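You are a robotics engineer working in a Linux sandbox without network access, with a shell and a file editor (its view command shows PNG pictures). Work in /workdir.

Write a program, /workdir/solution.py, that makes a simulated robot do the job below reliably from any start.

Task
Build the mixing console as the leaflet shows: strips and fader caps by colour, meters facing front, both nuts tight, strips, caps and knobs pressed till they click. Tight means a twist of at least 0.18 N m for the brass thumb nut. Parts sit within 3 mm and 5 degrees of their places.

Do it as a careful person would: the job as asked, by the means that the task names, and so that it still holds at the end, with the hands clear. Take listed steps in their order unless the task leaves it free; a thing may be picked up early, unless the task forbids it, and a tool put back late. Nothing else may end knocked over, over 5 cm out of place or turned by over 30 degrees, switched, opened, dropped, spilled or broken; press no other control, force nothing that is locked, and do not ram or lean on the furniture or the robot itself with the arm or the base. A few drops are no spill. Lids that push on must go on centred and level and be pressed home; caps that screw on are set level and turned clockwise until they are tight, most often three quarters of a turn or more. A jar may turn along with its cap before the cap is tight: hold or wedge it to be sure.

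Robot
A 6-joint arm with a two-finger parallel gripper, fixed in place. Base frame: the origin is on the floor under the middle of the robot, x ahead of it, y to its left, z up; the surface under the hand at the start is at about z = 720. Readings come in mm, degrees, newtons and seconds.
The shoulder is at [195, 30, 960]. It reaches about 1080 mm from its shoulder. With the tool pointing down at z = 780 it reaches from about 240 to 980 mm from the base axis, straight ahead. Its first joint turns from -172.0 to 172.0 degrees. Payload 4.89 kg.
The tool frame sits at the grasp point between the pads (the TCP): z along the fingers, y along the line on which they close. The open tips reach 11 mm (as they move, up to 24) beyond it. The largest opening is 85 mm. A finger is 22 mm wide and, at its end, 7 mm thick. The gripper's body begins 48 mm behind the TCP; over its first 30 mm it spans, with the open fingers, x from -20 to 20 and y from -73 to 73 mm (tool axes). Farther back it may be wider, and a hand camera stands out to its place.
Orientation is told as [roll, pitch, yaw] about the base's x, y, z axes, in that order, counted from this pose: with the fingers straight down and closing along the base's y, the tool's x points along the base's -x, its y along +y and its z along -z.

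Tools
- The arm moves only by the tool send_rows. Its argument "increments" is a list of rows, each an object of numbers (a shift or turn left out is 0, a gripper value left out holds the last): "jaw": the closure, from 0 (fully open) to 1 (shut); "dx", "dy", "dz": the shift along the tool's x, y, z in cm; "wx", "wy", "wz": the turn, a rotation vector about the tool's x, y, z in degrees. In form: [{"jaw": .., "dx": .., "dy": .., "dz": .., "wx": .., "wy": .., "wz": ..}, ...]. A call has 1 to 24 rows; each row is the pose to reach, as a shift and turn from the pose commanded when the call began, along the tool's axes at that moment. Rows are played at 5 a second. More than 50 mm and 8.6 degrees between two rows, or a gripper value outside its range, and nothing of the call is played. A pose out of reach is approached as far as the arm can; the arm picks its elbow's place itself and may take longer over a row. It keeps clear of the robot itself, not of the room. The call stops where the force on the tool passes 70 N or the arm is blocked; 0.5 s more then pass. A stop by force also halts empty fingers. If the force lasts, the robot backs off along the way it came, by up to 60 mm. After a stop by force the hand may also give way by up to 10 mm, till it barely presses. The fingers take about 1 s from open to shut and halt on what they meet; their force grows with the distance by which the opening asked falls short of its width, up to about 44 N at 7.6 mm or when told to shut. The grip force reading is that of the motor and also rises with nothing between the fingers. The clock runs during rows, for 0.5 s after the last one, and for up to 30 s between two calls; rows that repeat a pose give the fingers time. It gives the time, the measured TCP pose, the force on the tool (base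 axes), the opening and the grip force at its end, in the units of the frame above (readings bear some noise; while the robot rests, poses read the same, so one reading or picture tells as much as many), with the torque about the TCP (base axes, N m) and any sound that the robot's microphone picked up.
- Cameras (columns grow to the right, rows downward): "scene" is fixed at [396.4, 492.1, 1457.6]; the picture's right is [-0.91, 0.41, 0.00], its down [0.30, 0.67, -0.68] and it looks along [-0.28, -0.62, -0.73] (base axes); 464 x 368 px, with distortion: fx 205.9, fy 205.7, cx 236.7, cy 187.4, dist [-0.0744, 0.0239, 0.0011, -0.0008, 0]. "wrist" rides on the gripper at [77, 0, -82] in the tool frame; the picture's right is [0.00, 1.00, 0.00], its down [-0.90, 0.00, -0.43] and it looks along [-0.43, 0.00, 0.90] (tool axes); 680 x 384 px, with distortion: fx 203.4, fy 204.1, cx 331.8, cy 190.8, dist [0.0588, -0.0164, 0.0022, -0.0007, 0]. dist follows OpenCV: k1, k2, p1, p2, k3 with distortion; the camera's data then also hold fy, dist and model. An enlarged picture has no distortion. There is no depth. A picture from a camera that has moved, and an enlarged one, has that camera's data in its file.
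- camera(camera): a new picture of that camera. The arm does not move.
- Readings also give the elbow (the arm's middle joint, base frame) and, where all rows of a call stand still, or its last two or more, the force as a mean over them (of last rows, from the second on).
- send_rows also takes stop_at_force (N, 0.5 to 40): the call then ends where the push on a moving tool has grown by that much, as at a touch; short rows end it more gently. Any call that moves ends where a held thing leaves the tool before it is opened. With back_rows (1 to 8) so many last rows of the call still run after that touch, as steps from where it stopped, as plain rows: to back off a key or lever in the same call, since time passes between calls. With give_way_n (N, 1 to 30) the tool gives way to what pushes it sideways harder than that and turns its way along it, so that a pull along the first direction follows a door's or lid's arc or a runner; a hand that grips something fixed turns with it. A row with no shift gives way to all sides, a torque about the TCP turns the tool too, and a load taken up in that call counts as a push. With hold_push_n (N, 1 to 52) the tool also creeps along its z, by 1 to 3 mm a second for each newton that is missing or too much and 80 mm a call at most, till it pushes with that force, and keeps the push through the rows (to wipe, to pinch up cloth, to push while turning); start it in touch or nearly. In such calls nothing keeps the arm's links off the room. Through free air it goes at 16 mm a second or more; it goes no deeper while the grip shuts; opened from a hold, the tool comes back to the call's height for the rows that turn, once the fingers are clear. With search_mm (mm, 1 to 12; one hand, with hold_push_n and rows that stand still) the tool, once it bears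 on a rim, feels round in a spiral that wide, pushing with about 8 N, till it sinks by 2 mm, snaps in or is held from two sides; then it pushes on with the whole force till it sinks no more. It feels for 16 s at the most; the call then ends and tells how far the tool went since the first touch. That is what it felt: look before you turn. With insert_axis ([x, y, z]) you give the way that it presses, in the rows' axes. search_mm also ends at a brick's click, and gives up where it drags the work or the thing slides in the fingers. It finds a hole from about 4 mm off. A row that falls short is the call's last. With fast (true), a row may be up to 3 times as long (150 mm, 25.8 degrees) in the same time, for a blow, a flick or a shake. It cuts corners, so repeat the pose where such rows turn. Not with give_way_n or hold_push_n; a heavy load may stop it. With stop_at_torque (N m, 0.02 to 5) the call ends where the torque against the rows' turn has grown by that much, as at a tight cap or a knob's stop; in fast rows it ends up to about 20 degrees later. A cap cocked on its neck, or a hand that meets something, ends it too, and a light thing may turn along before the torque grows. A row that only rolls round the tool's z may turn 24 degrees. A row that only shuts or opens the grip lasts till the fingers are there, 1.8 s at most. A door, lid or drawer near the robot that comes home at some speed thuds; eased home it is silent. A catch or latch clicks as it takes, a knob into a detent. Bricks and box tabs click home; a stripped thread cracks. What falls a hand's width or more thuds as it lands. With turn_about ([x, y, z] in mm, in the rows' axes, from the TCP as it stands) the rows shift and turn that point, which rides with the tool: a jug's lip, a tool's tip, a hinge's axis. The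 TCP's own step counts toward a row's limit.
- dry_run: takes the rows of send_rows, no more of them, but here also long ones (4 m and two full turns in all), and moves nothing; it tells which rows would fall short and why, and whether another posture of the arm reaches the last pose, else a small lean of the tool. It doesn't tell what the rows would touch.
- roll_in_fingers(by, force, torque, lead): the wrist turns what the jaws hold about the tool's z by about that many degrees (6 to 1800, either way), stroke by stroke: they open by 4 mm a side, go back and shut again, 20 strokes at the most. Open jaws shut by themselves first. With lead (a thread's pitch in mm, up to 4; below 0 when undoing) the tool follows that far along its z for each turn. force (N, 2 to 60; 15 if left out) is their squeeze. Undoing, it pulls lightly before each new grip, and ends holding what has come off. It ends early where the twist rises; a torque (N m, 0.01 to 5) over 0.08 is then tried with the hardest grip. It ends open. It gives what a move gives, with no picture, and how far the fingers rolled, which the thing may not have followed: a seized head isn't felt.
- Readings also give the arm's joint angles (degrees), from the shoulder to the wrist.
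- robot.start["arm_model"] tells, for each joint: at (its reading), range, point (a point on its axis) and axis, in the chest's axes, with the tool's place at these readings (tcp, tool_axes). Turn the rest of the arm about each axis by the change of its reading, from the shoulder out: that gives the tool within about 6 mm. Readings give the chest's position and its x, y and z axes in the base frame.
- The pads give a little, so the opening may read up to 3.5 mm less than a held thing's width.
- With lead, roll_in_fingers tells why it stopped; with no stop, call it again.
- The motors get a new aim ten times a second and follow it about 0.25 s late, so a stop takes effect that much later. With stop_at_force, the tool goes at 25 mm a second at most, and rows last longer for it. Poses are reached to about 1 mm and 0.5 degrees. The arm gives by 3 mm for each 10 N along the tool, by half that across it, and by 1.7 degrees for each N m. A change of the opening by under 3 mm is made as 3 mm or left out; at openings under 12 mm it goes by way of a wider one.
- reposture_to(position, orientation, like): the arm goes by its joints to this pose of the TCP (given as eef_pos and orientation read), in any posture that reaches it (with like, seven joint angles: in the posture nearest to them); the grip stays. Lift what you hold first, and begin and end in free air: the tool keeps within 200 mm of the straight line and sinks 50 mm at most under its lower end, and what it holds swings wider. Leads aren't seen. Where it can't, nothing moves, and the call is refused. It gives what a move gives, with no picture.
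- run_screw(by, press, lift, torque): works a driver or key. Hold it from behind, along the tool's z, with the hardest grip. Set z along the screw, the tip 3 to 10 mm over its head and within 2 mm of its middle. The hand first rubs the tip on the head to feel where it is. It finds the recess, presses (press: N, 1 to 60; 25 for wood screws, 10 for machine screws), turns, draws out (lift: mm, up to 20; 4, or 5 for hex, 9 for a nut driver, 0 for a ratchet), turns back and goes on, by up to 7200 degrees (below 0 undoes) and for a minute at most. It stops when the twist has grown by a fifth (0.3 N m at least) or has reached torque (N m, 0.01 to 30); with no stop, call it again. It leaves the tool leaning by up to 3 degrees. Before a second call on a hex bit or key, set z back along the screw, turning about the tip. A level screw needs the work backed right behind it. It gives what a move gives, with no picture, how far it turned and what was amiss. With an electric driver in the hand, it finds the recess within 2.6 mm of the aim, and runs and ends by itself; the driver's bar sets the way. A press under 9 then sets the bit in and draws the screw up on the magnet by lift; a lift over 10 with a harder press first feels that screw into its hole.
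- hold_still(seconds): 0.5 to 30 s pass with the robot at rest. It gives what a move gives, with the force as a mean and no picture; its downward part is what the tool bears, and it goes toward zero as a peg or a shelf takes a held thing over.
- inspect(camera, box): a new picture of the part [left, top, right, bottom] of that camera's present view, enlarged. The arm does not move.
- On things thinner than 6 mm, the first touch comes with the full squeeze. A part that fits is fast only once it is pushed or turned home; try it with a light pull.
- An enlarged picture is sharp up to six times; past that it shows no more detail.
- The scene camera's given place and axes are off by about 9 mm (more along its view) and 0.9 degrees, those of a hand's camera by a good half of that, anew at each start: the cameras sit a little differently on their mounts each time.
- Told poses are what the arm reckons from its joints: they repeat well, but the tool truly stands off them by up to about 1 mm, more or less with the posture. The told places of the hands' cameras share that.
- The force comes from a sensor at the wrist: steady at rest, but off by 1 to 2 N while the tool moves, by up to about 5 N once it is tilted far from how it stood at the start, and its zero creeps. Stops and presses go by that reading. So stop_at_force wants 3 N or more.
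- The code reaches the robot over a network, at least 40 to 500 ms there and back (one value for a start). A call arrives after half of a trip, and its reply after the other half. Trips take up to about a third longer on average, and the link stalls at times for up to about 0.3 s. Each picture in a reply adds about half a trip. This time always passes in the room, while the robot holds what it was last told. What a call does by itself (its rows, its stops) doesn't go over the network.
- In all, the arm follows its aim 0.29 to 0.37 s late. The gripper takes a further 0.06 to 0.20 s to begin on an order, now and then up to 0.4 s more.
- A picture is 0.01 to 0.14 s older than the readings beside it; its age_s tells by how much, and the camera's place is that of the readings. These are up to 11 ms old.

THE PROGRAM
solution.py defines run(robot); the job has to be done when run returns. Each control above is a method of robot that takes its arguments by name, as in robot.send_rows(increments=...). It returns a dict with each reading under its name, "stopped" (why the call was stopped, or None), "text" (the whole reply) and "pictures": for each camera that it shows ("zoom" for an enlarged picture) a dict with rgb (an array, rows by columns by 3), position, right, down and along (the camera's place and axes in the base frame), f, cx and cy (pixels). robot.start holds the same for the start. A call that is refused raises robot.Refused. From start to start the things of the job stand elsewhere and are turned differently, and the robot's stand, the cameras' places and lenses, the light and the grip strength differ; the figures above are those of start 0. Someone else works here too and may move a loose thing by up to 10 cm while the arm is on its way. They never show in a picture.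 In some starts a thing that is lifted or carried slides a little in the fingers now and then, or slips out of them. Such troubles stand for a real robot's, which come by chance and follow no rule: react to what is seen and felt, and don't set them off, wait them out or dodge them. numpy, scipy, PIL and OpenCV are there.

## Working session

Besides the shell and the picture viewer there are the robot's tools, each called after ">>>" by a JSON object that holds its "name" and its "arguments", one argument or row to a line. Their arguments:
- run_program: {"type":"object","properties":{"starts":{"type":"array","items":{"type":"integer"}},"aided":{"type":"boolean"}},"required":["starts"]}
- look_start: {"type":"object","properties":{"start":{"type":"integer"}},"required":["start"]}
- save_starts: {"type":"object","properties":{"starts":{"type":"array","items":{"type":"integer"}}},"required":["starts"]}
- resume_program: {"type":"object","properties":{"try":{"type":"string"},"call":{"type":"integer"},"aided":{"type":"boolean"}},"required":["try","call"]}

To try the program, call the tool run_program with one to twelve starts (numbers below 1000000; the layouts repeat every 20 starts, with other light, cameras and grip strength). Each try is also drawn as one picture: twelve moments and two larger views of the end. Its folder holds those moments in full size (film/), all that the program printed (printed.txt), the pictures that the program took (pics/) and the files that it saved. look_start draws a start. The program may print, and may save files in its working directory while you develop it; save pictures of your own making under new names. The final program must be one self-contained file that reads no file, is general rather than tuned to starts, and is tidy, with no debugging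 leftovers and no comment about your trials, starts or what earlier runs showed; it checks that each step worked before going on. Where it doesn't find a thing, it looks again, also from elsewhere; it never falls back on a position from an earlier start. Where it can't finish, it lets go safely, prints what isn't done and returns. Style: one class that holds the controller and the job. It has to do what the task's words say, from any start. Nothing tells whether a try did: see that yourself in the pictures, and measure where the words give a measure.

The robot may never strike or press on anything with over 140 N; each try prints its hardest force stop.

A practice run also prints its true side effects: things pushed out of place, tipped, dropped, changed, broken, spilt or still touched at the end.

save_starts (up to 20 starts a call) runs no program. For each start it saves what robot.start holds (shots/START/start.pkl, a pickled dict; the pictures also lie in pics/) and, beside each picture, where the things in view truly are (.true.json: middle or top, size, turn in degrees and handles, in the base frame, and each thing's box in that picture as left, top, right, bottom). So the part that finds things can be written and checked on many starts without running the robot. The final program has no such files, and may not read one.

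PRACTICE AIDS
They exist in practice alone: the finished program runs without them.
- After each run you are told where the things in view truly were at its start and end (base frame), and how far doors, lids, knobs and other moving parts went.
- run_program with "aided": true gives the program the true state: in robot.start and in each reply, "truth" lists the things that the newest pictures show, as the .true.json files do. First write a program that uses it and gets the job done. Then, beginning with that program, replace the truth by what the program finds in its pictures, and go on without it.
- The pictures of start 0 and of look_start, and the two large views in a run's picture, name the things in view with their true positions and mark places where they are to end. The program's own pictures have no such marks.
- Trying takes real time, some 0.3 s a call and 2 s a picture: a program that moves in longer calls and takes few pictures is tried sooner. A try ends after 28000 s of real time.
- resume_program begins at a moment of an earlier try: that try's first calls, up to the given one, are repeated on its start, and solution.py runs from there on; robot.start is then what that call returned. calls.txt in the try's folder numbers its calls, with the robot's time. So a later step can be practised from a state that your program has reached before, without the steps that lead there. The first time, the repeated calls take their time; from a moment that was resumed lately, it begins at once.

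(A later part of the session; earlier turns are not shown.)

```bash
cd /workdir; cat dev/p1_geo.py
```

```text
"""Builds the mixing console: strips, meter bridge, nuts, fader caps and knobs, in the leaflet's order.

Every thing is found by matching a model of its edges to pictures of the hand camera. A part is looked at just
before it is gripped, again in the fingers together with its place, and once more when it has been let go.
Lengths are in mm, angles in degrees. A thing's axes are x to its back, y to its left and z up, from its foot.
"""
from functools import lru_cache
from itertools import islice, product
from types import SimpleNamespace as Record

import cv2
import numpy as np
from scipy import fft
from scipy.ndimage import maximum_filter1d
from scipy.optimize import least_squares
from scipy.spatial.distance import cdist
from scipy.spatial.transform import Rotation

X, Y, Z = np.eye(3)
DOWN = np.diag([-1.0, 1.0, -1.0, 1.0])      # the tool's axes with the fingers straight down
TABLE = 720.0
BOARD = 28.0                                # thickness of the board that the kit lies on
HUES = {'red': 2, 'yellow': 46, 'green': 130, 'blue': 218}
COLOURS = (*HUES, 'white')

# Places on the console frame.
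DECK = 34.0
LABEL_X = -81.6
BAYS = [(-15.0, 92.0 - 46.0 * i, 14.4) for i in range(5)]
BRIDGE_SEAT = (66.6, 0.0, 38.2)
STUDS = [(69.6, 108.0, 43.4), (69.6, -108.0, 43.4)]
THREAD = 7.0                                # length of the thread that a nut runs down, at 1 mm a turn
# Places on a strip.
BLADE = (-30.0, 0.0, 32.6)
SHAFT = (40.0, 0.0, 32.6)


# ---------------------------------------------------------------- poses

def shift(x=0.0, y=0.0, z=0.0):
    pose = np.eye(4)
    pose[:3, 3] = x, y, z
    return pose


def turn(x=0.0, y=0.0, z=0.0):
    pose = np.eye(4)
    pose[:3, :3] = Rotation.from_rotvec([x, y, z], degrees=True).as_matrix()
    return pose


def step(six):
    """The pose made of a shift and a rotation vector."""
    return shift(*six[:3]) @ turn(*six[3:])


def six_of(pose):
    return np.r_[pose[:3, 3], Rotation.from_matrix(pose[:3, :3]).as_rotvec(degrees=True)]


def inv(pose):
    return np.linalg.inv(pose)


def put(pose, points):
    return np.asarray(points, float) @ pose[:3, :3].T + pose[:3, 3]


def unit(vectors):
    return vectors / np.maximum(np.linalg.norm(vectors, axis=-1, keepdims=True), 1e-9)


def wrap(angle):
    return (angle + 180.0) % 360.0 - 180.0


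def heading(pose):
    """The direction of the x axis seen from above."""
    return float(np.degrees(np.arctan2(-pose[0, 1] + pose[1, 0], pose[1, 1] + pose[0, 0])))


def lean(pose):
    """The angle between the z axis and straight up."""
    return float(np.degrees(np.arccos(np.clip(pose[2, 2], -1, 1))))


def apart(one, other):
    """The distance and the angle between two poses."""
    six = six_of(inv(one) @ other)
    return np.linalg.norm(six[:3]), np.linalg.norm(six[3:])


def at_height(pose, z):
    return shift(z=z - pose[2, 3]) @ pose


# ---------------------------------------------------------------- models
# A model has convex solids, a skin of points on them, edge samples and colour samples. An edge sample is a point,
# its direction, the normals of its two faces, the way to its brighter side (if sure), whether it shows only as an
# outline, and a weight. A colour sample is a point and its face's normal.

def rectangle(x, y, long, wide):
    return np.array([x, y]) + np.array([[1, -1], [1, 1], [-1, 1], [-1, -1]]) * [long / 2, wide / 2]


def circle(x, y, diameter, sides=24):
    angles = np.arange(sides) * 2 * np.pi / sides
    return np.array([x, y]) + np.c_[np.cos(angles), np.sin(angles)] * diameter / 2 * (1 + 3.3 / sides ** 2)


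def edge(a, b, face, other, pitch, weight, bright=(0, 0, 0), outline=False, trim=0.0):
    length = np.linalg.norm(b - a)
    count = max(1, round((length - 2 * trim) / pitch))
    along = (b - a) / length
    places = trim + (np.arange(count) + 0.5) / count * (length - 2 * trim)
    return [np.r_[a + s * along, along, face, other, bright, outline, weight] for s in places]


def sides_of(outline, z):
    corners = np.c_[outline, np.full(len(outline), float(z))]
    for a, b in zip(corners, np.roll(corners, -1, 0)):
        yield a, b, unit(np.cross(b - a, Z))


def model(edges=(), solids=(), paint=(), skin=()):
    return Record(edges=np.reshape(edges, (-1, 17)), solids=list(solids), paint=np.reshape(paint, (-1, 6)),
                  skin=np.reshape(skin, (-1, 3)))


def lattice(*ticks):
    return np.stack(np.meshgrid(*ticks, indexing='ij'), -1).reshape(-1, len(ticks))


def outside(planes, points):
    """How far points are outside of a convex solid."""
    return (points @ planes[:, :3].T + planes[:, 3]).max(-1)


def prism(outline, low, high, pitch=3.0, weight=0.0, bevel=0.0, painted=False):
    """An upright solid; its edges count only if it has a weight."""
    sides = list(sides_of(outline, low))
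    rise, inset, edges, paint = (high - low) * Z, 0.3 * bevel, [], []
    for i, (a, b, out) in enumerate(sides):
        before = sides[i - 1][2]
        for lift, face in ((0, -Z), (rise, Z)):
            move = lift - inset * (out + face)
            edges += edge(a + move, b + move, out, face, pitch, weight, trim=bevel)
        foot = a - inset * (out + before)
        edges += edge(foot, foot + rise, out, before, pitch, weight, outline=len(sides) > 4, trim=bevel)
        paint += [np.r_[a + s * (b - a) + rise / 2, out] for s in (0.25, 0.5, 0.75)]
    planes = np.array([np.r_[out, -out @ a] for a, _, out in sides] + [np.r_[Z, -high], np.r_[-Z, low]])
    corners = np.array([a + lift for a, _, _ in sides for lift in (0, rise)])
    grid = lattice(*(np.linspace(a, b, int((b - a) / pitch) + 2) for a, b in zip(corners.min(0), corners.max(0))))
    rims = np.array([row[:3] for row in edges])
    skin = np.vstack([corners, grid[np.abs(outside(planes, grid)) < 0.1], rims[:len(rims) * (len(sides) > 4)]])
    solid = Record(planes=planes + [0, 0, 0, inset + 0.45], corners=corners)
    return model(edges if weight else (), [solid], paint if painted else (), skin)


def decal(outline, z, pitch=3.0, weight=1.0, bright=0, trim=0.0):
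    """A mark on a level face: bright is 1 if it is lighter than its ground, -1 if darker and 0 if unsure."""
    return model([row for a, b, out in sides_of(outline, z) if np.linalg.norm(b - a) > 2 * trim
                  for row in edge(a, b, Z, Z, pitch, weight, -bright * out, trim=trim)])


def spots(xs, ys, z, face=Z):
    return model(paint=[np.r_[x, y, z, face] for x in xs for y in ys])


def solids_at(pose, shape):
    back = inv(pose)
    return [Record(planes=solid.planes @ back, corners=put(pose, solid.corners)) for solid in shape.solids]


def placed(pose, shape):
    edges, paint = shape.edges.copy(), shape.paint.copy()
    for rows, end in ((edges, 15), (paint, 6)):
        rows[:, :3] = put(pose, rows[:, :3])
        for k in range(3, end, 3):
            rows[:, k:k + 3] = rows[:, k:k + 3] @ pose[:3, :3].T
    return model(edges, solids_at(pose, shape), paint, put(pose, shape.skin))


def joined(*shapes):
    return model(np.vstack([s.edges for s in shapes]), [solid for s in shapes for solid in s.solids],
                 np.vstack([s.paint for s in shapes]), np.vstack([s.skin for s in shapes]))


def corners_of(shape, pose=np.eye(4)):
    return put(pose, np.vstack([solid.corners for solid in shape.solids]))


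def middle_of(shape):
    """The middle of a model, and how far the model reaches from it."""
    corners = corners_of(shape)
    middle = (corners.min(0) + corners.max(0)) / 2
    return middle, np.linalg.norm(corners - middle, axis=1).max()


def frame_model():
    parts = [prism(rectangle(-80.3, 0, 19.4, 244), 0, DECK), prism(rectangle(65.3, 0, 49.4, 244), 0, DECK),
             prism(rectangle(75.8, 0, 28.4, 244), DECK, 38, 8, 0.15), prism(rectangle(0, 0, 180, 244), 0, 14)]
    for side in (1, -1):
        parts += [prism(rectangle(0, 128 * side, 184.2, 12.4), 0, 40.2, 8, 0.2, bevel=3),
                  prism(rectangle(-15, 114.3 * side, 111.3, 15.4), 0, DECK)]
    for x, y, _ in BAYS:
        parts += [decal(rectangle(LABEL_X, y, 12.4, 30.4), DECK + 0.4, 2.5, 1.0, bright=1, trim=2.5),
                  decal(rectangle(-5, y, 50.2, 8.2), 14.7, 5, 0.7, bright=1, trim=1),
                  decal(rectangle(x, y, 111.3, 29.1), DECK, 8, 0.4, trim=3)]
    return joined(*parts, *(prism(rectangle(x, y - 23, 111.3, 16.9), 0, DECK) for x, y, _ in BAYS[:4]),
                  *(prism(circle(x, y, 5.6, 8), 38, 59) for x, y, _ in STUDS))


def strip_model(shaft):
    parts = [prism(rectangle(0, 0, 115.8, 32), 20.5, 31, 5, 0.5, bevel=0.8, painted=True),
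             prism(rectangle(0, 0, 109, 27.2), 0, 21, 8, 0.1), prism(rectangle(65, 0, 14, 19.8), 20.5, 24, 4, 0.4),
             prism(rectangle(BLADE[0], 0, 2.5, 5.8), 31, 42), decal(rectangle(-20, 0, 66, 26), 31.2, 4, 1.0, trim=3),
             spots((15, 31, 54), (-12, 12), 31), spots((-55.5,), (-8, 0, 8), 31), spots((54,), (-4, 4), 31),
             spots((-40, -20, 0), (-14.3, 14.3), 31)]
    parts += [decal(rectangle(7 - 9 * k, y, 1.25, 5.45), 31.2, 2.5, 0.7, bright=1) for k in range(7) for y in (-8, 8)]
    return joined(*parts, *[prism(circle(SHAFT[0], 0, 6, 8), 31, 44)] * shaft)


def dial_model():
    """The two meter dials on the housing's front."""
    flat = joined(*(joined(decal(rectangle(23.5, y, 24.6, 57), 0, 5, 0.6, bright=1, trim=3),
                           spots((14, 33), (y - 24, y + 24), 0)) for y in (-30.8, 30.8)))
    return placed(shift(-14.2) @ turn(y=-90), flat)


def bridge_model():
    holes = [decal(circle(3, y, 8, 12), 5.2, 3, 1.0) for _, y, _ in STUDS]
    return joined(prism(rectangle(0, 0, 38, 242.3), 0, 5.2, 6, 1.0), *holes, dial_model(),
                  prism(rectangle(1, 0, 30, 132), 5, 41.3, 6, 0.6, bevel=1.5))


def nut_model():
    return joined(prism(circle(0, 0, 28.2), 5, 14, 3, 0.6, painted=True), prism(circle(0, 0, 15), 0, 5, 3, 0.1),
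                  decal(circle(0, 0, 6.3, 16), 14, 3, 1.0), spots((-7, 7), (-7, 7), 14),
                  spots((-8, 8), (-8, 8), 5, -Z))


def cap_model():
    return joined(prism(rectangle(0, 0, 22.3, 14.3), 0, 13, 2, 0.6, bevel=1.2, painted=True),
                  decal(rectangle(0, 0, 1.6, 13.4), 13.3, 1.5, 1.0, trim=1), spots((-8, -4, 4, 8), (-4, 0, 4), 13))


def knob_model():
    return joined(prism(circle(0, 0, 16.3), 0, 13, 3, 0.4, painted=True), prism(circle(0, 0, 14), 13, 14.8),
                  decal(circle(0, 0, 13.6), 14.9, 3, 1.0, bright=1))


def tip_depth(gap):
    """How far the fingertips reach beyond the TCP."""
    return 24.0 - 57.0 * (1 - np.sqrt(1 - ((gap / 2 - 5) / 57) ** 2))


@lru_cache
def hand_model(gap):
    """Pads, their backs, the links above them, the gripper's body and the camera, in the tool's axes."""
    tip, parts = tip_depth(gap), []
    for side in (1, -1):
        parts += [prism(rectangle(0, side * (gap / 2 + 3.5), 22, 7), tip - 38, tip, 3.7),
                  prism(rectangle(0, side * (gap / 2 + 11), 18, 8), tip - 38, tip - 6, 4.6),
                  prism(rectangle(0, side * (gap / 2 + 15), 28, 24), -48, tip - 32, 7.1)]
    flank = np.array([(48, 42 + 0.37 * gap), (70, 62 + 0.13 * gap), (95, 62 + 0.1 * gap), (140, 40)])
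    body = placed(turn(y=90), prism(np.vstack([flank * [1, -1], flank[::-1]]), -20, 20, 10))
    camera = model(skin=prism(rectangle(62, 0, 54, 70), -125, -79, 12).skin)
    return joined(*parts, body, camera, prism(circle(0, 0, 84, 12), -200, -95, 20))


def surroundings_model():
    """The board about the frame, and what the arm keeps out of: the leaflet behind and the bench on either side."""
    return joined(prism(rectangle(30, 0, 270, 850), -BOARD, 0, 200), prism(rectangle(330, 0, 200, 1400), -BOARD, 40, 200),
                  *(prism(rectangle(180 + 20 * k, 0, 20, 430), -BOARD, 25 * k, 200) for k in range(11)),
                  *(prism(rectangle(200, side * 585, 460, 230), -BOARD, 190, 200) for side in (1, -1)))


# ---------------------------------------------------------------- clearance

def terrain(solids, margin):
    """A map of the solids' heights, two cells to the mm, with each solid taken to be wider by the margin."""
    corners = np.vstack([solid.corners[:, :2] for solid in solids])
    origin = corners.min(0) - 2 * margin - 2
    heights = np.full(np.int32(2 * (corners.max(0) + 2 * margin + 2 - origin))[::-1], TABLE, np.float32)
    for solid in sorted(solids, key=lambda solid: solid.corners[:, 2].max()):
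        outline = cv2.convexHull(np.int32(32 * (solid.corners[:, :2] - origin)))
        top = float(solid.corners[:, 2].max())
        cv2.fillConvexPoly(heights, outline, top, shift=4)
        cv2.polylines(heights, [outline], True, top, round(4 * margin), shift=4)
    return Record(heights=heights, origin=origin, margin=margin)


def headroom(ground, points):
    """The least height of the points over a terrain."""
    cells = np.int32(np.clip(2 * (points[:, :2] - ground.origin) + 0.5, 0, np.array(ground.heights.shape[::-1]) - 1))
    return float((points[:, 2] - ground.heights[cells[:, 1], cells[:, 0]]).min())


def room_for(points, grounds):
    """The widest margin that the points keep from the terrain."""
    return max((ground.margin for ground in grounds if headroom(ground, points) > 0), default=0.0)


def sunk(points, solids):
    """How deep the deepest of the points lies in one of the solids."""
    return max(-outside(solid.planes, points).min() for solid in solids)


def core_of(shape):
    """Points inside a model."""
    return np.vstack([(1 - s) * solid.corners.mean(0) + s * solid.corners for solid in shape.solids
                      for s in (0, 0.4, 0.8)])


# ---------------------------------------------------------------- pictures

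def camera_pose(picture):
    u, _, v = np.linalg.svd(np.array([picture['right'], picture['down'], picture['along']], float).T)
    pose = shift(*picture['position'])
    pose[:3, :3] = u @ v
    return pose


def view_of(picture, mount_error, screens=()):
    """A picture with its camera; screens are the solids of the hand as it stood then."""
    rgb = np.asarray(picture['rgb'], np.float32)
    told = camera_pose(picture)
    return Record(rgb=rgb, tone=np.sqrt(rgb + 8), told=told, pose=told @ mount_error, blurred={}, screens=screens,
                  f=np.array([picture['f'], picture.get('fy', picture['f'])]), dist=picture.get('dist'),
                  centre=np.array([picture['cx'], picture['cy']]), size=np.array(rgb.shape[1::-1]))


def project(view, points, pose=None):
    """The pixels of points, and the size of a pixel there."""
    pose = view.pose if pose is None else pose
    local = (points - pose[:3, 3]) @ pose[:3, :3]
    depth = np.maximum(local[..., 2], 1.0)
    flat = local[..., :2] / depth[..., None]
    if view.dist is not None:
        k1, k2, p1, p2 = view.dist[:4]
        x, y = flat[..., 0], flat[..., 1]
        r2 = np.minimum(x * x + y * y, 3.5)
        radial = 1 + k1 * r2 + k2 * r2 * r2
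        flat = np.stack([x * radial + 2 * p1 * x * y + p2 * (r2 + 2 * x * x),
                         y * radial + 2 * p2 * x * y + p1 * (r2 + 2 * y * y)], -1)
    return flat * view.f + view.centre, depth / view.f[0]


def in_picture(view, pixels, margin=3):
    return ((pixels > margin) & (pixels < view.size - 1 - margin)).all(-1)


def sample(image, pixels):
    pixels = np.asarray(pixels, np.float32)
    return cv2.remap(image, pixels[..., 0], pixels[..., 1], cv2.INTER_LINEAR, borderMode=cv2.BORDER_REPLICATE)


def blurred(view, blur):
    blur = round(float(np.clip(blur, 0.7, 3.0)) * 3) / 3
    if blur not in view.blurred:
        view.blurred[blur] = cv2.GaussianBlur(view.tone, (0, 0), blur)
    return view.blurred[blur], blur


def hidden(eye, points, solids):
    """Which of the points lie behind one of the solids."""
    covered = np.zeros(len(points), bool)
    rays = points - eye
    for solid in solids:
        start = solid.planes[:, :3] @ eye + solid.planes[:, 3]
        slope = rays @ solid.planes[:, :3].T
        slope[np.abs(slope) < 1e-9] = 1e-9
        crossing = -start / slope
        enter = np.where(slope < 0, crossing, 0).max(1)
        leave = np.where(slope > 0, crossing, 1).min(1)
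        covered |= enter < leave
    return covered


def facing(eye, shape):
    """The numbers of the edge samples of a model that show from a point."""
    edges = shape.edges
    sight = unit(eye - edges[:, :3])
    one, two = (edges[:, 6:9] * sight).sum(1), (edges[:, 9:12] * sight).sum(1)
    keep = np.where(edges[:, 15] > 0, (one > 0) != (two > 0), np.maximum(one, two) > 0.12)
    keep = np.flatnonzero(keep & (np.abs((edges[:, 3:6] * sight).sum(1)) < 0.97))
    return keep[~hidden(eye, edges[keep, :3], shape.solids)]


def showing(view, shape, pose, screens=()):
    """The edge samples of a model that the view can show, in the model's axes."""
    edges = shape.edges[facing(put(inv(pose), view.pose[:3, 3]), shape)]
    edges = edges[in_picture(view, project(view, put(pose, edges[:, :3]))[0])]
    return edges[~hidden(view.pose[:3, 3], put(pose, edges[:, :3]), [*screens, *view.screens])]


def share_shown(view, shape, pose, screens=()):
    whole = shape.edges[facing(put(inv(pose), view.pose[:3, 3]), shape)]
    return showing(view, shape, pose, screens)[:, 16].sum() / whole[:, 16].sum()


def paint_of(view, shape, pose, screens=()):
    """The colours that the view shows at a model's colour samples."""
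    eye, paint = view.pose[:3, 3], placed(pose, shape)
    points = paint.paint[:, :3]
    pixels = project(view, points)[0]
    keep = ((paint.paint[:, 3:] * unit(eye - points)).sum(1) > 0.35) & in_picture(view, pixels)
    keep &= ~hidden(eye, points, [*paint.solids, *screens, *view.screens])
    return sample(view.rgb, pixels[keep][None])[0] if keep.any() else np.zeros((0, 3), np.float32)


def colour_of(samples, white):
    """The name of the colour that samples show, given how white looks. Glare may wash out most of them."""
    if len(samples) < 3:
        return None
    hue, saturation, value = cv2.cvtColor((samples / white).astype(np.float32)[None], cv2.COLOR_RGB2HSV)[0].T
    if np.percentile(value, 70) < 0.2:
        return None
    tinted = saturation > 0.38
    if tinted.mean() < 0.15:
        tinted = saturation > 0.16
        if tinted.mean() < 0.6:
            return 'white'
    votes = {name: np.mean(np.abs(wrap(hue[tinted] - wanted)) < 24) for name, wanted in HUES.items()}
    name = max(votes, key=votes.get)
    return name if votes[name] > 0.6 else None


def match(view, edges, pose, reach):
    """For each edge sample, the picture's nearest strong edge within reach, across its direction."""
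    points = put(pose, edges[:, :3])
    pixels, grain = project(view, points)
    along = unit(project(view, put(pose, edges[:, :3] + 0.2 * edges[:, 3:6]))[0] - pixels)
    across = along[:, ::-1] * [1, -1]
    bright = ((project(view, put(pose, edges[:, :3] + 0.2 * edges[:, 12:15]))[0] - pixels) * across).sum(1)
    span = max(reach / np.median(grain), 2.0)
    image, blur = blurred(view, span / 7)
    offsets = np.linspace(-span, span, 21)
    line = pixels[:, None] + offsets[:, None] * across[:, None]
    change = sum(sample(image, line + side * along[:, None] + blur * across[:, None])
                 - sample(image, line + side * along[:, None] - blur * across[:, None])
                 for side in (-1.2 * blur, 0, 1.2 * blur)) / 3
    strength = np.linalg.norm(change, axis=2)
    wrong_way = np.sign(bright)[:, None] * (change.max(2) + change.min(2)) < 0
    peaks = np.zeros(strength.shape, bool)
    peaks[:, 1:-1] = (strength[:, 1:-1] >= strength[:, :-2]) & (strength[:, 1:-1] > strength[:, 2:])
    worth = np.where(peaks & ~wrong_way, strength / (strength + 1.5), 0) * np.exp(-(offsets / span) ** 2)
    best, rows = np.clip(worth.argmax(1), 1, 19), np.arange(len(edges))
    before, here, after = (strength[rows, best + k] for k in (-1, 0, 1))
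    fine = np.clip((after - before) / np.maximum(4 * here - 2 * before - 2 * after, 1e-6), -0.5, 0.5)
    offset = offsets[best] + fine * span / 10
    sure = np.where(worth[rows, best] > 0, np.clip((here - 0.25) / 0.6, 0, 1), 0)
    return Record(view=view, points=edges[:, :3], across=across, grain=grain, sure=sure, weight=edges[:, 16],
                  target=pixels + offset[:, None] * across, miss=offset * grain)


def misses(found, pose, camera=None):
    pixels = project(found.view, put(pose, found.points), camera)[0]
    return ((pixels - found.target) * found.across).sum(1) * found.grain


def agreement(found):
    """The share of a model's edges that the picture bears out."""
    slack = np.maximum(0.4, 0.7 * found.grain)
    return float((found.weight * found.sure * np.exp(-(found.miss / slack) ** 4)).sum() / found.weight.sum())


def softened(errors, founds, scale):
    """Residuals in which far misses count little, and all samples of a view as some twenty free ones."""
    weight = np.concatenate([f.weight * f.sure for f in founds])
    weight = weight * 20 * len(founds) / max(weight.sum(), 1e-6)
    return np.sign(errors) * np.sqrt(weight * np.log1p((errors / scale) ** 2)) * scale / 0.15


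def fit(views, shape, pose, freedom, screens=(), reaches=(2.5, 1.5, 1.0, 0.7), pivot=None):
    """Draws a model onto the edges of the views. freedom tells how far it may shift and turn about the pivot."""
    pivot = shift(*pose[:3, 3]) if pivot is None else pivot
    freedom, local = np.array(freedom, float), inv(pivot) @ pose
    free = np.flatnonzero(freedom)

    def pose_at(values):
        six = np.zeros(6)
        six[free] = values * freedom[free]
        return pivot @ step(six) @ local

    def residuals(values):
        trial = pose_at(values)
        return np.r_[softened(np.concatenate([misses(found, trial) for found in founds]), founds, reach / 4), values]

    best = np.zeros(len(free))
    for reach in (*reaches, None):
        pose = pose_at(best)
        seen = [(view, showing(view, shape, pose, screens)) for view in views]
        founds = [match(view, edges, pose, reach or 0.8) for view, edges in seen if len(edges) >= 8]
        if not founds:
            return pose, 0.0
        if reach is None:
            return pose, float(np.mean([agreement(found) for found in founds]))
        best = least_squares(residuals, best, max_nfev=6).x


def edge_field(view, centre, half, height, grain):
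    """The picture's edges on a level plane, as complex numbers that hold twice their direction."""
    ticks = np.arange(-half, half, grain)
    points = np.stack(np.broadcast_arrays(centre[0] + ticks[:, None], centre[1] + ticks[None], height), -1)
    pixels, fineness = project(view, points)
    flat = sample(blurred(view, 0.5 * grain / np.median(fineness))[0], pixels)
    field = ((cv2.Sobel(flat, cv2.CV_32F, 0, 1) + 1j * cv2.Sobel(flat, cv2.CV_32F, 1, 0)) ** 2).sum(2) / 64
    size = np.sqrt(np.abs(field))
    field *= in_picture(view, pixels) / (size + 1e-3) / (size + 0.3)
    return cv2.GaussianBlur(field.real, (0, 0), 0.8) + 1j * cv2.GaussianBlur(field.imag, (0, 0), 0.8)


def likely_poses(view, shape, floor, centre, half, period, count):
    """Level poses on a floor where the picture holds the outlines that the model shows from above."""
    edges = shape.edges[facing(3000 * Z, shape)]
    edges = edges[np.abs(edges[:, 5]) < 0.3]
    radius = np.linalg.norm(edges[:, :2], axis=1).max()
    grain = max(1.0, radius / 60)
    level = np.round(edges[:, 2] / 7)
    layers = [edges[level == k] for k in np.unique(level) if edges[level == k, 16].sum() > 0.15 * edges[:, 16].sum()]
    size = fft.next_fast_len(int(2 * (half + radius) / grain))
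    half = (size - 0.5) * grain / 2
    spectra = [fft.fft2(edge_field(view, centre, half, floor + layer[:, 2].mean(), grain).astype(np.complex64))
               for layer in layers]
    best, best_yaw = np.full((size, size), -1.0), np.zeros((size, size))
    for yaw in np.arange(0, max(period, 1), np.degrees(2.2 * grain / radius)):
        spin, total = np.exp(1j * np.radians(yaw)), 0
        for layer, spectrum in zip(layers, spectra):
            places = (layer[:, 0] + 1j * layer[:, 1]) * spin / grain
            stencil = np.zeros((size, size), np.complex64)
            np.add.at(stencil, (np.round(places.real).astype(int), np.round(places.imag).astype(int)),
                      -layer[:, 16] * ((layer[:, 3] + 1j * layer[:, 4]) * spin) ** 2)
            total = total + spectrum * np.conj(fft.fft2(stencil))
        score = fft.ifft2(total).real / sum(layer[:, 16].sum() for layer in layers)
        best_yaw[score > best] = yaw
        best = np.maximum(best, score)
    poses = []
    while len(poses) < count and best.max() > 0.22:
        i, j = np.unravel_index(best.argmax(), best.shape)
        poses.append(shift(centre[0] - half + i * grain, centre[1] - half + j * grain, floor) @ turn(z=best_yaw[i, j]))
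        cv2.circle(best, (int(j), int(i)), int(7 / grain), -1, -1)
    return poses


def directions(spacing):
    """Unit vectors about that many degrees apart, all round."""
    rings = np.radians(np.linspace(0, 180, round(180 / spacing) + 1))
    return np.array([(np.sin(ring) * np.cos(angle), np.sin(ring) * np.sin(angle), np.cos(ring)) for ring in rings
                     for angle in np.linspace(0, 2 * np.pi, int(360 / spacing * np.sin(ring)) + 1, endpoint=False)])


def tumbled_poses(views, shape, turns, places, screens):
    """Yields poses made of these turns of a model and these places of its middle, the best borne out first."""
    middle, radius = middle_of(shape)
    grain, centre = max(1.25, radius / 30), (places.min(0) + places.max(0)) / 2
    sights = directions(12)
    weights = np.zeros((len(sights), len(shape.edges)), np.float32)
    for row, sight in zip(weights, sights):
        shown = facing(middle + 300 * sight, shape)
        row[shown] = shape.edges[shown, 16] / np.sqrt(shape.edges[shown, 16].sum())

    def cells_of(points, eye):
        rays = points - eye
        return (eye[:2] - centre[:2] + rays[..., :2] * (centre[2] - eye[2]) / rays[..., 2:]) / grain

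    def layer_of(view):
        eye = view.pose[:3, 3]
        cells = cells_of(places, eye)
        size = 2 * fft.next_fast_len(int(np.abs(cells).max() + radius / grain))
        field = edge_field(view, centre - grain / 4, (size - 0.5) * grain / 2, centre[2], grain)
        free = in_picture(view, project(view, places)[0]) & ~hidden(eye, places + radius / 4 * Z, screens)
        return Record(eye=eye, spectrum=fft.fft2(field.astype(np.complex64)), free=free,
                      cells=np.int32(cells + size / 2 + 0.5) @ [size, 1])

    def scores(batch, layer):
        weight = weights[((layer.eye - centre) @ batch @ sights.T).argmax(1)]
        which, rows = np.nonzero(weight)
        points, along = (np.einsum('nij,nj->ni', batch[which], vectors[rows])
                         for vectors in (shape.edges[:, :3] - middle, shape.edges[:, 3:6]))
        spot = cells_of(centre + points, layer.eye)
        across = unit(cells_of(centre + points + along, layer.eye) - spot) @ [1j, -1]
        stencils = np.zeros((len(batch), *layer.spectrum.shape), np.complex64)
        np.add.at(stencils, (which, *np.round(spot).astype(int).T), np.complex64(weight[which, rows] * across ** 2))
        maps = fft.ifft2(layer.spectrum * np.conj(fft.fft2(stencils))).real
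        return maps.reshape(len(batch), -1)[:, layer.cells] * layer.free

    layers, found, poses = [layer_of(view) for view in views], [], []
    shares = np.float32(np.maximum(sum(layer.free for layer in layers), 2) ** -0.7)
    for batch in np.array_split(turns, len(turns) // 16 + 1):
        total = shares * sum(scores(batch, layer) for layer in layers)
        for _ in range(3):
            best = places[total.argmax(1)]
            found += zip(total.max(1), batch, best)
            total[cdist(best, places) < radius / 2] = 0
    for _, rotation, place in sorted(found, key=lambda item: -item[0]):
        pose = shift(*place)
        pose[:3, :3] = rotation
        if all(np.linalg.norm(place - other[:3, 3]) > radius / 5 or (rotation * other[:3, :3]).sum() < 2.8
               for other in poses):
            poses.append(pose)
            yield pose @ shift(*-middle)


def pointer_of(view, pose):
    """The heading of the dark line on a knob's top."""
    angles = np.radians(np.arange(0, 360, 3))
    rays = np.c_[np.cos(angles), np.sin(angles), 0 * angles]
    points = pose[:3, 3] + 14.9 * Z + np.linspace(2.0, 5.2, 6)[:, None, None] * rays
    shade = sample(view.tone, project(view, points)[0]).sum((0, 2))
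    contrast = np.roll(shade, 12) + np.roll(shade, -12) - np.roll(shade, 1) - np.roll(shade, -1)
    rough = shift(*pose[:3, 3]) @ turn(z=np.degrees(angles[contrast.argmax()]))
    line = decal(rectangle(3.2, 0, 6.4, 1.3), 14.9, 0.5, bright=-1, trim=0.8)
    return heading(fit([view], line, rough, (0, 0.5, 0, 0, 0, 10), reaches=(1.0, 0.7))[0])


def calibrate(views, shape, poses):
    """The camera's error on its mount and the pose of a level model, from its poses in views from several sides."""
    values, spread = np.zeros(10), np.array([6, 6, 6, 0.7, 0.7, 0.7, 50, 50, 50, 20])
    anchors = [match(view, showing(view, shape, pose), pose, 0.8) for view, pose in zip(views, poses)]
    start = shift(*poses[0][:3, 3]) @ turn(z=heading(poses[0]))

    def errors_at(values):
        pose = start @ shift(*values[6:9]) @ turn(z=values[9])
        return pose, [misses(found, pose, found.view.told @ step(values[:6])) for found in anchors]

    def residuals(values):
        return np.r_[softened(np.concatenate(errors_at(values)[1]), anchors, scale), values / spread]

    for scale in (5.0, 1.0, 0.3):
        values = least_squares(residuals, values).x
    pose, errors = errors_at(values)
    return step(values[:6]), pose, max(np.median(np.abs(error)) for error in errors)
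```

```bash
cd /workdir; sed -n 1,340p dev/p2_job.py
```

```text
# ---------------------------------------------------------------- the kit

def grips(width, tips, yaws, offsets=(0,), cost=0.0, middle=0.0):
    """Ways to hold a part across a width, with the fingertips at a height over its foot."""
    return [Record(width=width, cost=cost + 0.6 * abs(along),
                   pose=shift(middle) @ turn(z=yaw) @ shift(along, 0, tips + tip_depth(width)) @ DOWN)
            for yaw in yaws for along in offsets]


def kit():
    """The kinds of parts. period is the turn after which one looks the same, twin a pose that looks much like it,
    spins the turns in which it may be seated (with a cost), and entry the height at which it meets its place."""
    around = range(0, 360, 30)
    return {
        'strip': Record(shape=strip_model(False), period=360, twin=shift(-40) @ turn(z=180), spins={0: 0}, entry=20,
                        push=26, grips=grips(32, 25.2, (0, 180), (0, 12, -12, 24, -24, 36, -36))),
        'bridge': Record(shape=bridge_model(), period=360, twin=turn(z=180), spins={0: 0}, entry=21,
                         push=8, grips=grips(30, 24, (90, -90), (0, 10, -10, 20, -20), middle=1)),
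        'nut': Record(shape=nut_model(), period=0, twin=None, spins=dict.fromkeys(around, 0), entry=16,
                      push=6, grips=grips(28, 5.5, around)),
        'cap': Record(shape=cap_model(), period=180, twin=None, spins={0: 0, 180: 0}, entry=9, push=18,
                      grips=grips(14, 3.5, (0, 180), (0, 5, -5)) + grips(22, 3.5, (90, -90), (0, 5, -5), 12)),
        'knob': Record(shape=knob_model(), period=0, twin=None, spins={a: 40 * (a > 0) for a in around}, entry=11,
                       push=20, grips=grips(16, 3.5, around)),
    }


def steps_of(labels):
    """The leaflet's steps for the bays' colours; each is a list of parts, whose order is free."""
    kinds = kit()

    def part(name, kind, seat, colour=None, host=None, shape=None):
        return Record(name=name, sort=kind, kind=kinds[kind], shape=shape or kinds[kind].shape, colour=colour,
                      host=host, seat=shift(*seat), pose=None, last=None, seated=None, done=False, setbacks=0)

    strips = [part(f'{colour} strip', 'strip', bay, colour, shape=strip_model(colour != 'white'))
              for colour, bay in zip(labels, BAYS)]
    return [strips, [part('meter bridge', 'bridge', BRIDGE_SEAT)],
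            [part(f'{side} nut', 'nut', stud) for side, stud in zip(('left', 'right'), STUDS)],
            [part(f'{strip.colour} fader cap', 'cap', BLADE, strip.colour, strip) for strip in strips],
            [part(f'knob of the {strip.name}', 'knob', SHAFT, None, strip) for strip in strips
             if strip.colour != 'white']]


# ---------------------------------------------------------------- the job

class ConsoleBuilder:
    """Drives the arm, keeps track of where the things are and builds the console.

    A setback is raised as a RuntimeError; the part is then looked for anew and tried again.
    """
    TRIES = 8
    SEEN = 0.6                              # the agreement of edges from which a thing counts as seen
    WRIST = 168.0                           # how far the last joint is turned at the most
    REACH = 790.0                           # from the shoulder to the end of the forearm, nearly stretched
    LINKS = (242.0, 100.0, 127.0)           # from the TCP to the wrist's middle, and its two links to the forearm

    def __init__(self, robot):
        self.robot = robot
        self.heard = ''
        self.note(robot.start)
        self.aim = self.tool                # the pose that the arm was last told
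        arm, chest = robot.start['arm_model'], shift(*robot.start['chest position'])
        chest[:3, :3] = np.transpose(robot.start['chest axes'])
        self.shoulder = put(chest, arm['point'][0])
        self.side_step = (np.array(arm['tcp']) - arm['point'][0]) @ arm['axis'][1]
        self.mount_error = np.eye(4)
        self.lens = view_of(robot.start['pictures']['wrist'], self.mount_error)
        self.mount = inv(self.tool) @ self.lens.told
        self.white = np.full(3, 220.0)
        self.frame_shape = frame_model()
        self.frame = None
        self.floor = TABLE + BOARD
        self.site = shift(560, 0, self.floor)               # where the frame stood at first
        self.surroundings = prism(rectangle(0, 0, 600, 1400), -BOARD, 0, 200)
        self.steps, self.parts = [], []
        self.vacated = []                   # the points at which a part has gone missing
        self.held = None                    # the part in the fingers, its grip and its pose in the tool's axes

    # ------------------------------------------------------------ the arm

    def note(self, reply):
        self.tool = shift(*reply['eef_pos'])
        self.tool[:3, :3] = Rotation.from_euler('xyz', reply['orientation'], degrees=True).as_matrix() @ DOWN[:3, :3]
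        self.gap = reply['finger_gap']
        self.heard += ''.join(line for line in reply['text'].splitlines() if line.startswith('heard'))
        return reply

    def send(self, rows, trail=(), **options):
        """Plays rows. A load that is missed on the way through the trail's poses fell some three rows earlier."""
        reply = self.note(self.robot.send_rows(increments=rows, **options))
        if self.held and ('left the tool' in reply['text'] or self.gap < self.held.grip.width - 5):
            self.aim = self.tool
            trail = trail or [self.tool]
            nearest = int(np.argmin([apart(pose, self.tool)[0] for pose in trail]))
            self.lose(self.held.part, trail[max(nearest - 3, 0)] @ self.held.pose)
            self.held = None
            raise RuntimeError('it slipped out of the fingers')
        return reply

    def arm_at(self, hand):
        """For a pose of the hand: the wrist's joints, how far the arm is stretched and the last joint is turned."""
        middle = put(hand, (0, 0, -self.LINKS[0]))
        x, y, _ = middle - self.shoulder
        swing = np.degrees(np.arctan2(y, x) - np.arcsin(min(self.side_step / np.hypot(x, y), 1.0)))
        side = put(turn(z=swing), Y)
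        link = unit(np.cross(hand[:3, 2], side))
        joints = middle - np.cumsum([0 * Z, self.LINKS[1] * link, self.LINKS[2] * side], 0)
        return Record(joints=joints, swing=swing, stretch=np.linalg.norm(joints[2] - self.shoulder),
                      wrist=np.degrees(np.arctan2(-link @ hand[:3, 1], -link @ hand[:3, 0])))

    def reaches(self, hand):
        arm = self.arm_at(hand)
        return abs(arm.wrist) < self.WRIST and 220 < arm.stretch < self.REACH + 15

    def bulk(self, hand, gap):
        """Points on the hand and on the wrist."""
        balls = self.arm_at(hand).joints[:, None] + 72 * unit(lattice(*[(-1, 0, 1)] * 3))
        return np.vstack([put(hand, hand_model(round(gap)).skin), *balls])

    def way(self, start, goal, pace):
        """Poses along a straight line, turning the way that the last joint allows."""
        yaws = [arm.swing + arm.wrist for arm in map(self.arm_at, (start, goal))]
        tilts = [six_of(turn(z=-yaw) @ pose @ DOWN)[3:] for yaw, pose in zip(yaws, (start, goal))]
        one, other = (np.r_[pose[:3, 3], yaw, tilt] for pose, yaw, tilt in zip((start, goal), yaws, tilts))
        change = other - one
        count = int(max(np.linalg.norm(change[:3]) / pace, (abs(change[3]) + np.linalg.norm(change[4:])) / 8)) + 1
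        return [shift(*at[:3]) @ turn(z=at[3]) @ turn(*at[4:]) @ DOWN for at in np.linspace(one, other, count + 1)[1:]]

    def follow(self, poses, gap=None, touch=None):
        """Goes through poses, one to a row. Returns False if a touch of that force ended it."""
        options = {'stop_at_force': touch} if touch else {}
        jaw = {} if gap is None else {'jaw': float(np.clip(1 - gap / 85, 0, 1))}
        for first in range(0, len(poses), 20):
            leg = poses[first:first + 20]
            sixes = [six_of(inv(self.aim) @ pose) / [10, 10, 10, 1, 1, 1] for pose in (*leg, leg[-1])]
            reply = self.send([dict(zip(('dx', 'dy', 'dz', 'wx', 'wy', 'wz'), map(float, six)), **jaw)
                               for six in sixes], poses, **options)
            if reply['stopped'] or 'out of reach' in reply['text']:
                self.aim = self.tool
                if touch and reply['stopped']:
                    return False
                raise RuntimeError(f"the arm fell short ({reply['stopped'] or 'out of reach'})")
            self.aim = leg[-1]
        if not touch:
            lag = six_of(inv(self.aim) @ self.tool)
            self.aim = self.aim @ step(lag * (0.35 if np.abs(lag).max() < 0.8 else 1.0))
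        return True

    def move(self, goal, pace, touch=None):
        """Goes straight to a pose, by pace mm a row."""
        return self.follow(self.way(self.aim, goal, pace), touch=touch)

    def rise(self, height):
        """Draws the hand straight back, out of any touch."""
        count = int(height / 15) + 1
        self.send([{'dz': -height / 10 * min(k / count, 1)} for k in range(1, count + 2)])
        self.aim = self.tool

    def jaws(self, gap):
        self.send([{'jaw': float(np.clip(1 - gap / 85, 0, 1))}])

    def press(self, force, rows=5, **options):
        self.send([{'dz': 0.0}] * rows, hold_push_n=force, **options)
        self.aim = self.tool

    def safe_heights(self, poses, gap, margin):
        """The lowest heights of the TCP at which the hand and its load keep clear of everything in these poses."""
        ground, heights = terrain(self.solids(), margin + 4), []
        for pose in poses:
            points = [self.bulk(pose, gap)] + ([put(pose @ self.held.pose, self.held.part.shape.skin)] if self.held else [])
            heights.append(pose[2, 3] + margin - min(headroom(ground, some) for some in points))
        return np.array(heights)

    def travel(self, goal, gap=None):
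        """Goes to a pose over whatever is in the way. A load is carried low, so that it cannot fall far."""
        pace, margin = (20, 8) if self.held else (34, 16)
        poses = [self.aim, *self.way(self.aim, at_height(goal, self.aim[2, 3]), pace)]
        needs = maximum_filter1d(self.safe_heights(poses, max(self.gap, gap or 0), margin), 3)
        if not self.held:
            needs = np.maximum(needs, self.floor + 110)
        needs[[0, -1]] = np.maximum(needs[[0, -1]], (self.aim[2, 3], goal[2, 3]))
        needs = np.minimum(np.maximum.accumulate(needs), np.maximum.accumulate(needs[::-1])[::-1])
        rows = np.arange(len(needs))
        heights = (needs - pace * np.abs(rows[:, None] - rows)).max(1)
        if heights[0] > self.aim[2, 3] + 1:
            self.move(at_height(self.aim, heights[0]), pace)
        self.follow([at_height(pose, height) for pose, height in zip(poses[1:], heights[1:])], gap)
        if heights[-1] > goal[2, 3] + 0.1 and not (self.move(goal, 5, touch=8) if self.held else self.move(goal, 25)):
            raise RuntimeError('something stood in the way')

    # ------------------------------------------------------------ the things

    def standing(self, but=None):
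        carried = self.held and self.held.part
        return [part for part in self.parts if part.pose is not None and part is not but and part is not carried]

    def solids(self, but=None):
        solids = solids_at(self.site, self.surroundings)
        if self.frame is not None:
            solids += solids_at(self.frame, self.frame_shape)
        return solids + [solid for part in self.standing(but) for solid in solids_at(part.pose, part.shape)]

    def hand_solids(self, but=None):
        solids = solids_at(self.tool, hand_model(round(self.gap)))
        if self.held and self.held.part is not but:
            solids += solids_at(self.tool @ self.held.pose, self.held.part.shape)
        return solids

    def screens(self, part):
        return self.hand_solids(part) + self.solids(part)

    def set_frame(self, pose):
        self.frame = pose
        for part in self.parts:
            if part.seated is not None:
                part.pose = pose @ part.seated

    def seat_of(self, part):
        return (part.host.pose if part.host else self.frame) @ part.seat

    def lose(self, part, near=None):
        part.last = part.pose if near is None else near
        part.pose, part.seated, part.done = None, None, False
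        self.vacated = [point for point in self.vacated if np.linalg.norm(point - part.last[:3, 3]) > 60]
        self.vacated.append(part.last[:3, 3])

    # ------------------------------------------------------------ seeing

    def snap(self, points, margin=10.0):
        """An enlarged picture of the hand camera that holds these points as far as it can."""
        pixels, grain = project(self.lens, np.asarray(points), self.tool @ self.mount @ self.mount_error)
        size, spare = self.lens.size, margin / np.median(grain)
        low, high = np.clip(pixels.min(0) - spare, 0, size), np.clip(pixels.max(0) + spare, 0, size)
        extent = size * np.clip(((high - low) / size).max(), 1 / 6, 1)
        corner = np.clip((low + high - extent) / 2, 0, size - extent)
        reply = self.robot.inspect(camera='wrist', box=[int(round(v)) for v in (*corner, *(corner + extent))])
        return view_of(reply['pictures']['zoom'], self.mount_error)

    def bring_camera(self, point, distance, yaw, tilt):
        """Brings the hand camera over a point."""
        hand = turn(z=yaw) @ turn(y=tilt) @ DOWN
        eye = np.asarray(point) - distance * put(hand, (-0.2, 0, 0.98))
        hand[:3, 3] = eye - put(hand, self.mount[:3, 3])
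        while self.arm_at(hand).stretch > self.REACH:
            hand[:3, 3] += 5 * unit(self.shoulder - hand[:3, 3]) * [1, 1, 0]
        hand[2, 3] = max(hand[2, 3], self.safe_heights([hand], 85, 16)[0])
        self.travel(hand, None if self.held else 85)

    def look_around(self, point, half):
        """Slanting views from four sides of what lies within half of a point."""
        views, swing = [], self.arm_at(shift(*point) @ DOWN).swing
        for yaw in np.array([135, 45, -45, -135]) * np.copysign(1, self.arm_at(self.aim).wrist):
            self.bring_camera(point, 130 + half, swing + yaw, -20)
            view = self.snap(point + np.c_[circle(0, 0, 2 * half), np.zeros(24)], 0)
            view.screens = self.hand_solids()
            views.append(view)
        return views

    def snap_patch(self, pose, long, wide):
        return self.snap(put(pose, np.c_[rectangle(0, 0, long, wide), np.zeros(4)]), 0)

    def console_shape(self):
        return joined(self.frame_shape, *(placed(part.seated, part.shape) for part in self.parts
                                          if part.seated is not None))

    def search_frame(self, view, centre, half):
        """The frame's pose in a view, wherever it stands near the centre, or None."""
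        shape, screens = self.console_shape(), self.hand_solids()
        found = [fit([view], shape, guess, (8, 8, 15, 0, 0, 4), screens, reaches=(8, 5, 3, 2, 1))
                 for guess in likely_poses(view, shape, self.floor, centre, half, 360, 4)]
        pose, quality = max(found, key=lambda pair: pair[1], default=(None, 0))
        return pose if quality > self.SEEN and share_shown(view, shape, pose) > 0.9 else None

    def find_frame(self):
        places = [(560, -150), (560, 200), (560, -500), (780, -150), (350, -350), (350, 350)]
        for x, y in places if self.frame is None else [self.frame[:2, 3], *places]:
            self.bring_camera((x, y, self.floor), 420, 0, 9)
            pose = self.search_frame(self.snap_patch(shift(x, y, self.floor), 440, 760), (x, y), 380)
            if pose is not None:
                return self.set_frame(pose)
        raise RuntimeError('the console frame is not to be seen')

    def calibrate_camera(self):
        """Measures how the hand camera sits on its mount, from views of the frame, and reads the bays' labels."""
        views, poses, error = [], [], 0.0
        for x, y, yaw, tilt in ((0, 0, 0, 12), (0, 180, 0, 9), (0, 0, -50, 5), (0, 0, -110, -8), (0, 0, 0, -20),
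                                (0, 0, 110, 10), (0, 0, 60, -8), (0, -180, 0, 9)):
            self.bring_camera(put(self.frame, (x, y, 25)), 250, heading(self.frame) + yaw, tilt)
            view = self.snap(corners_of(self.frame_shape, self.frame), 5)
            pose, quality = fit([view], self.frame_shape, self.frame, (20, 20, 20, 3, 3, 5), self.hand_solids(),
                                reaches=(10, 7, 4, 2.5, 1.5, 0.8))
            if quality > 0.7:
                views.append(view)
                poses.append(pose)
                self.mount_error, self.frame, error = calibrate(views, self.frame_shape, poses)
        if len(views) < 7 or error > 0.6:
            self.mount_error = np.eye(4)
            raise RuntimeError('the views of the console frame do not agree')
        self.floor, self.site, self.surroundings = self.frame[2, 3], self.frame, surroundings_model()
        labels = [paint_of(views[0], spots((LABEL_X - 4, LABEL_X + 4), (y - 13, y - 12, y + 12, y + 13), DECK),
                           poses[0]) for _, y, _ in BAYS]
        self.white = max((np.median(samples, 0) for samples in labels if len(samples)), key=np.min)
        colours = [colour_of(samples, self.white) for samples in labels]
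        if set(colours) != set(COLOURS):
            raise RuntimeError('the labels cannot be read')
        return colours

    def settle(self, view, part, guess):
        """The pose of a loose part near a guess, how well it agrees, and the share of it that shows."""
        screens, kind = self.screens(part), part.kind
        best = None
        for start in [guess] if kind.twin is None else [guess, guess @ kind.twin]:
            pose, quality = fit([view], part.shape, start, (4, 4, 0, 0, 0, 6 * (kind.period > 0)), screens)
            share = share_shown(view, part.shape, pose, screens)
            found = Record(pose=pose, quality=quality, share=share, evidence=share * (quality - 0.55),
                           colour=colour_of(paint_of(view, part.shape, pose, screens), self.white))
            if best is None or (quality > 0.55 and found.evidence > best.evidence):
                best = found
        if part.sort == 'knob':
            best.pose = shift(*best.pose[:3, 3]) @ turn(z=pointer_of(view, best.pose))
        return best

    def check_loose(self, view, target=None):
        """Updates the loose parts that a view shows, and forgets those that are no longer there."""
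        loose = [part for part in self.standing() if part.seated is None]
        for part in loose:
            if part is not target and share_shown(view, part.shape, part.pose, self.screens(part)) < 0.7:
                continue
            found = self.settle(view, part, part.pose)
            if found.quality < 0.5:
                self.lose(part)
                continue
            part.pose = found.pose
            if part is target and part.colour not in (None, found.colour):
                owners = [other for other in loose if other.sort == part.sort and other.colour == found.colour]
                self.lose(part)
                for owner in owners:
```

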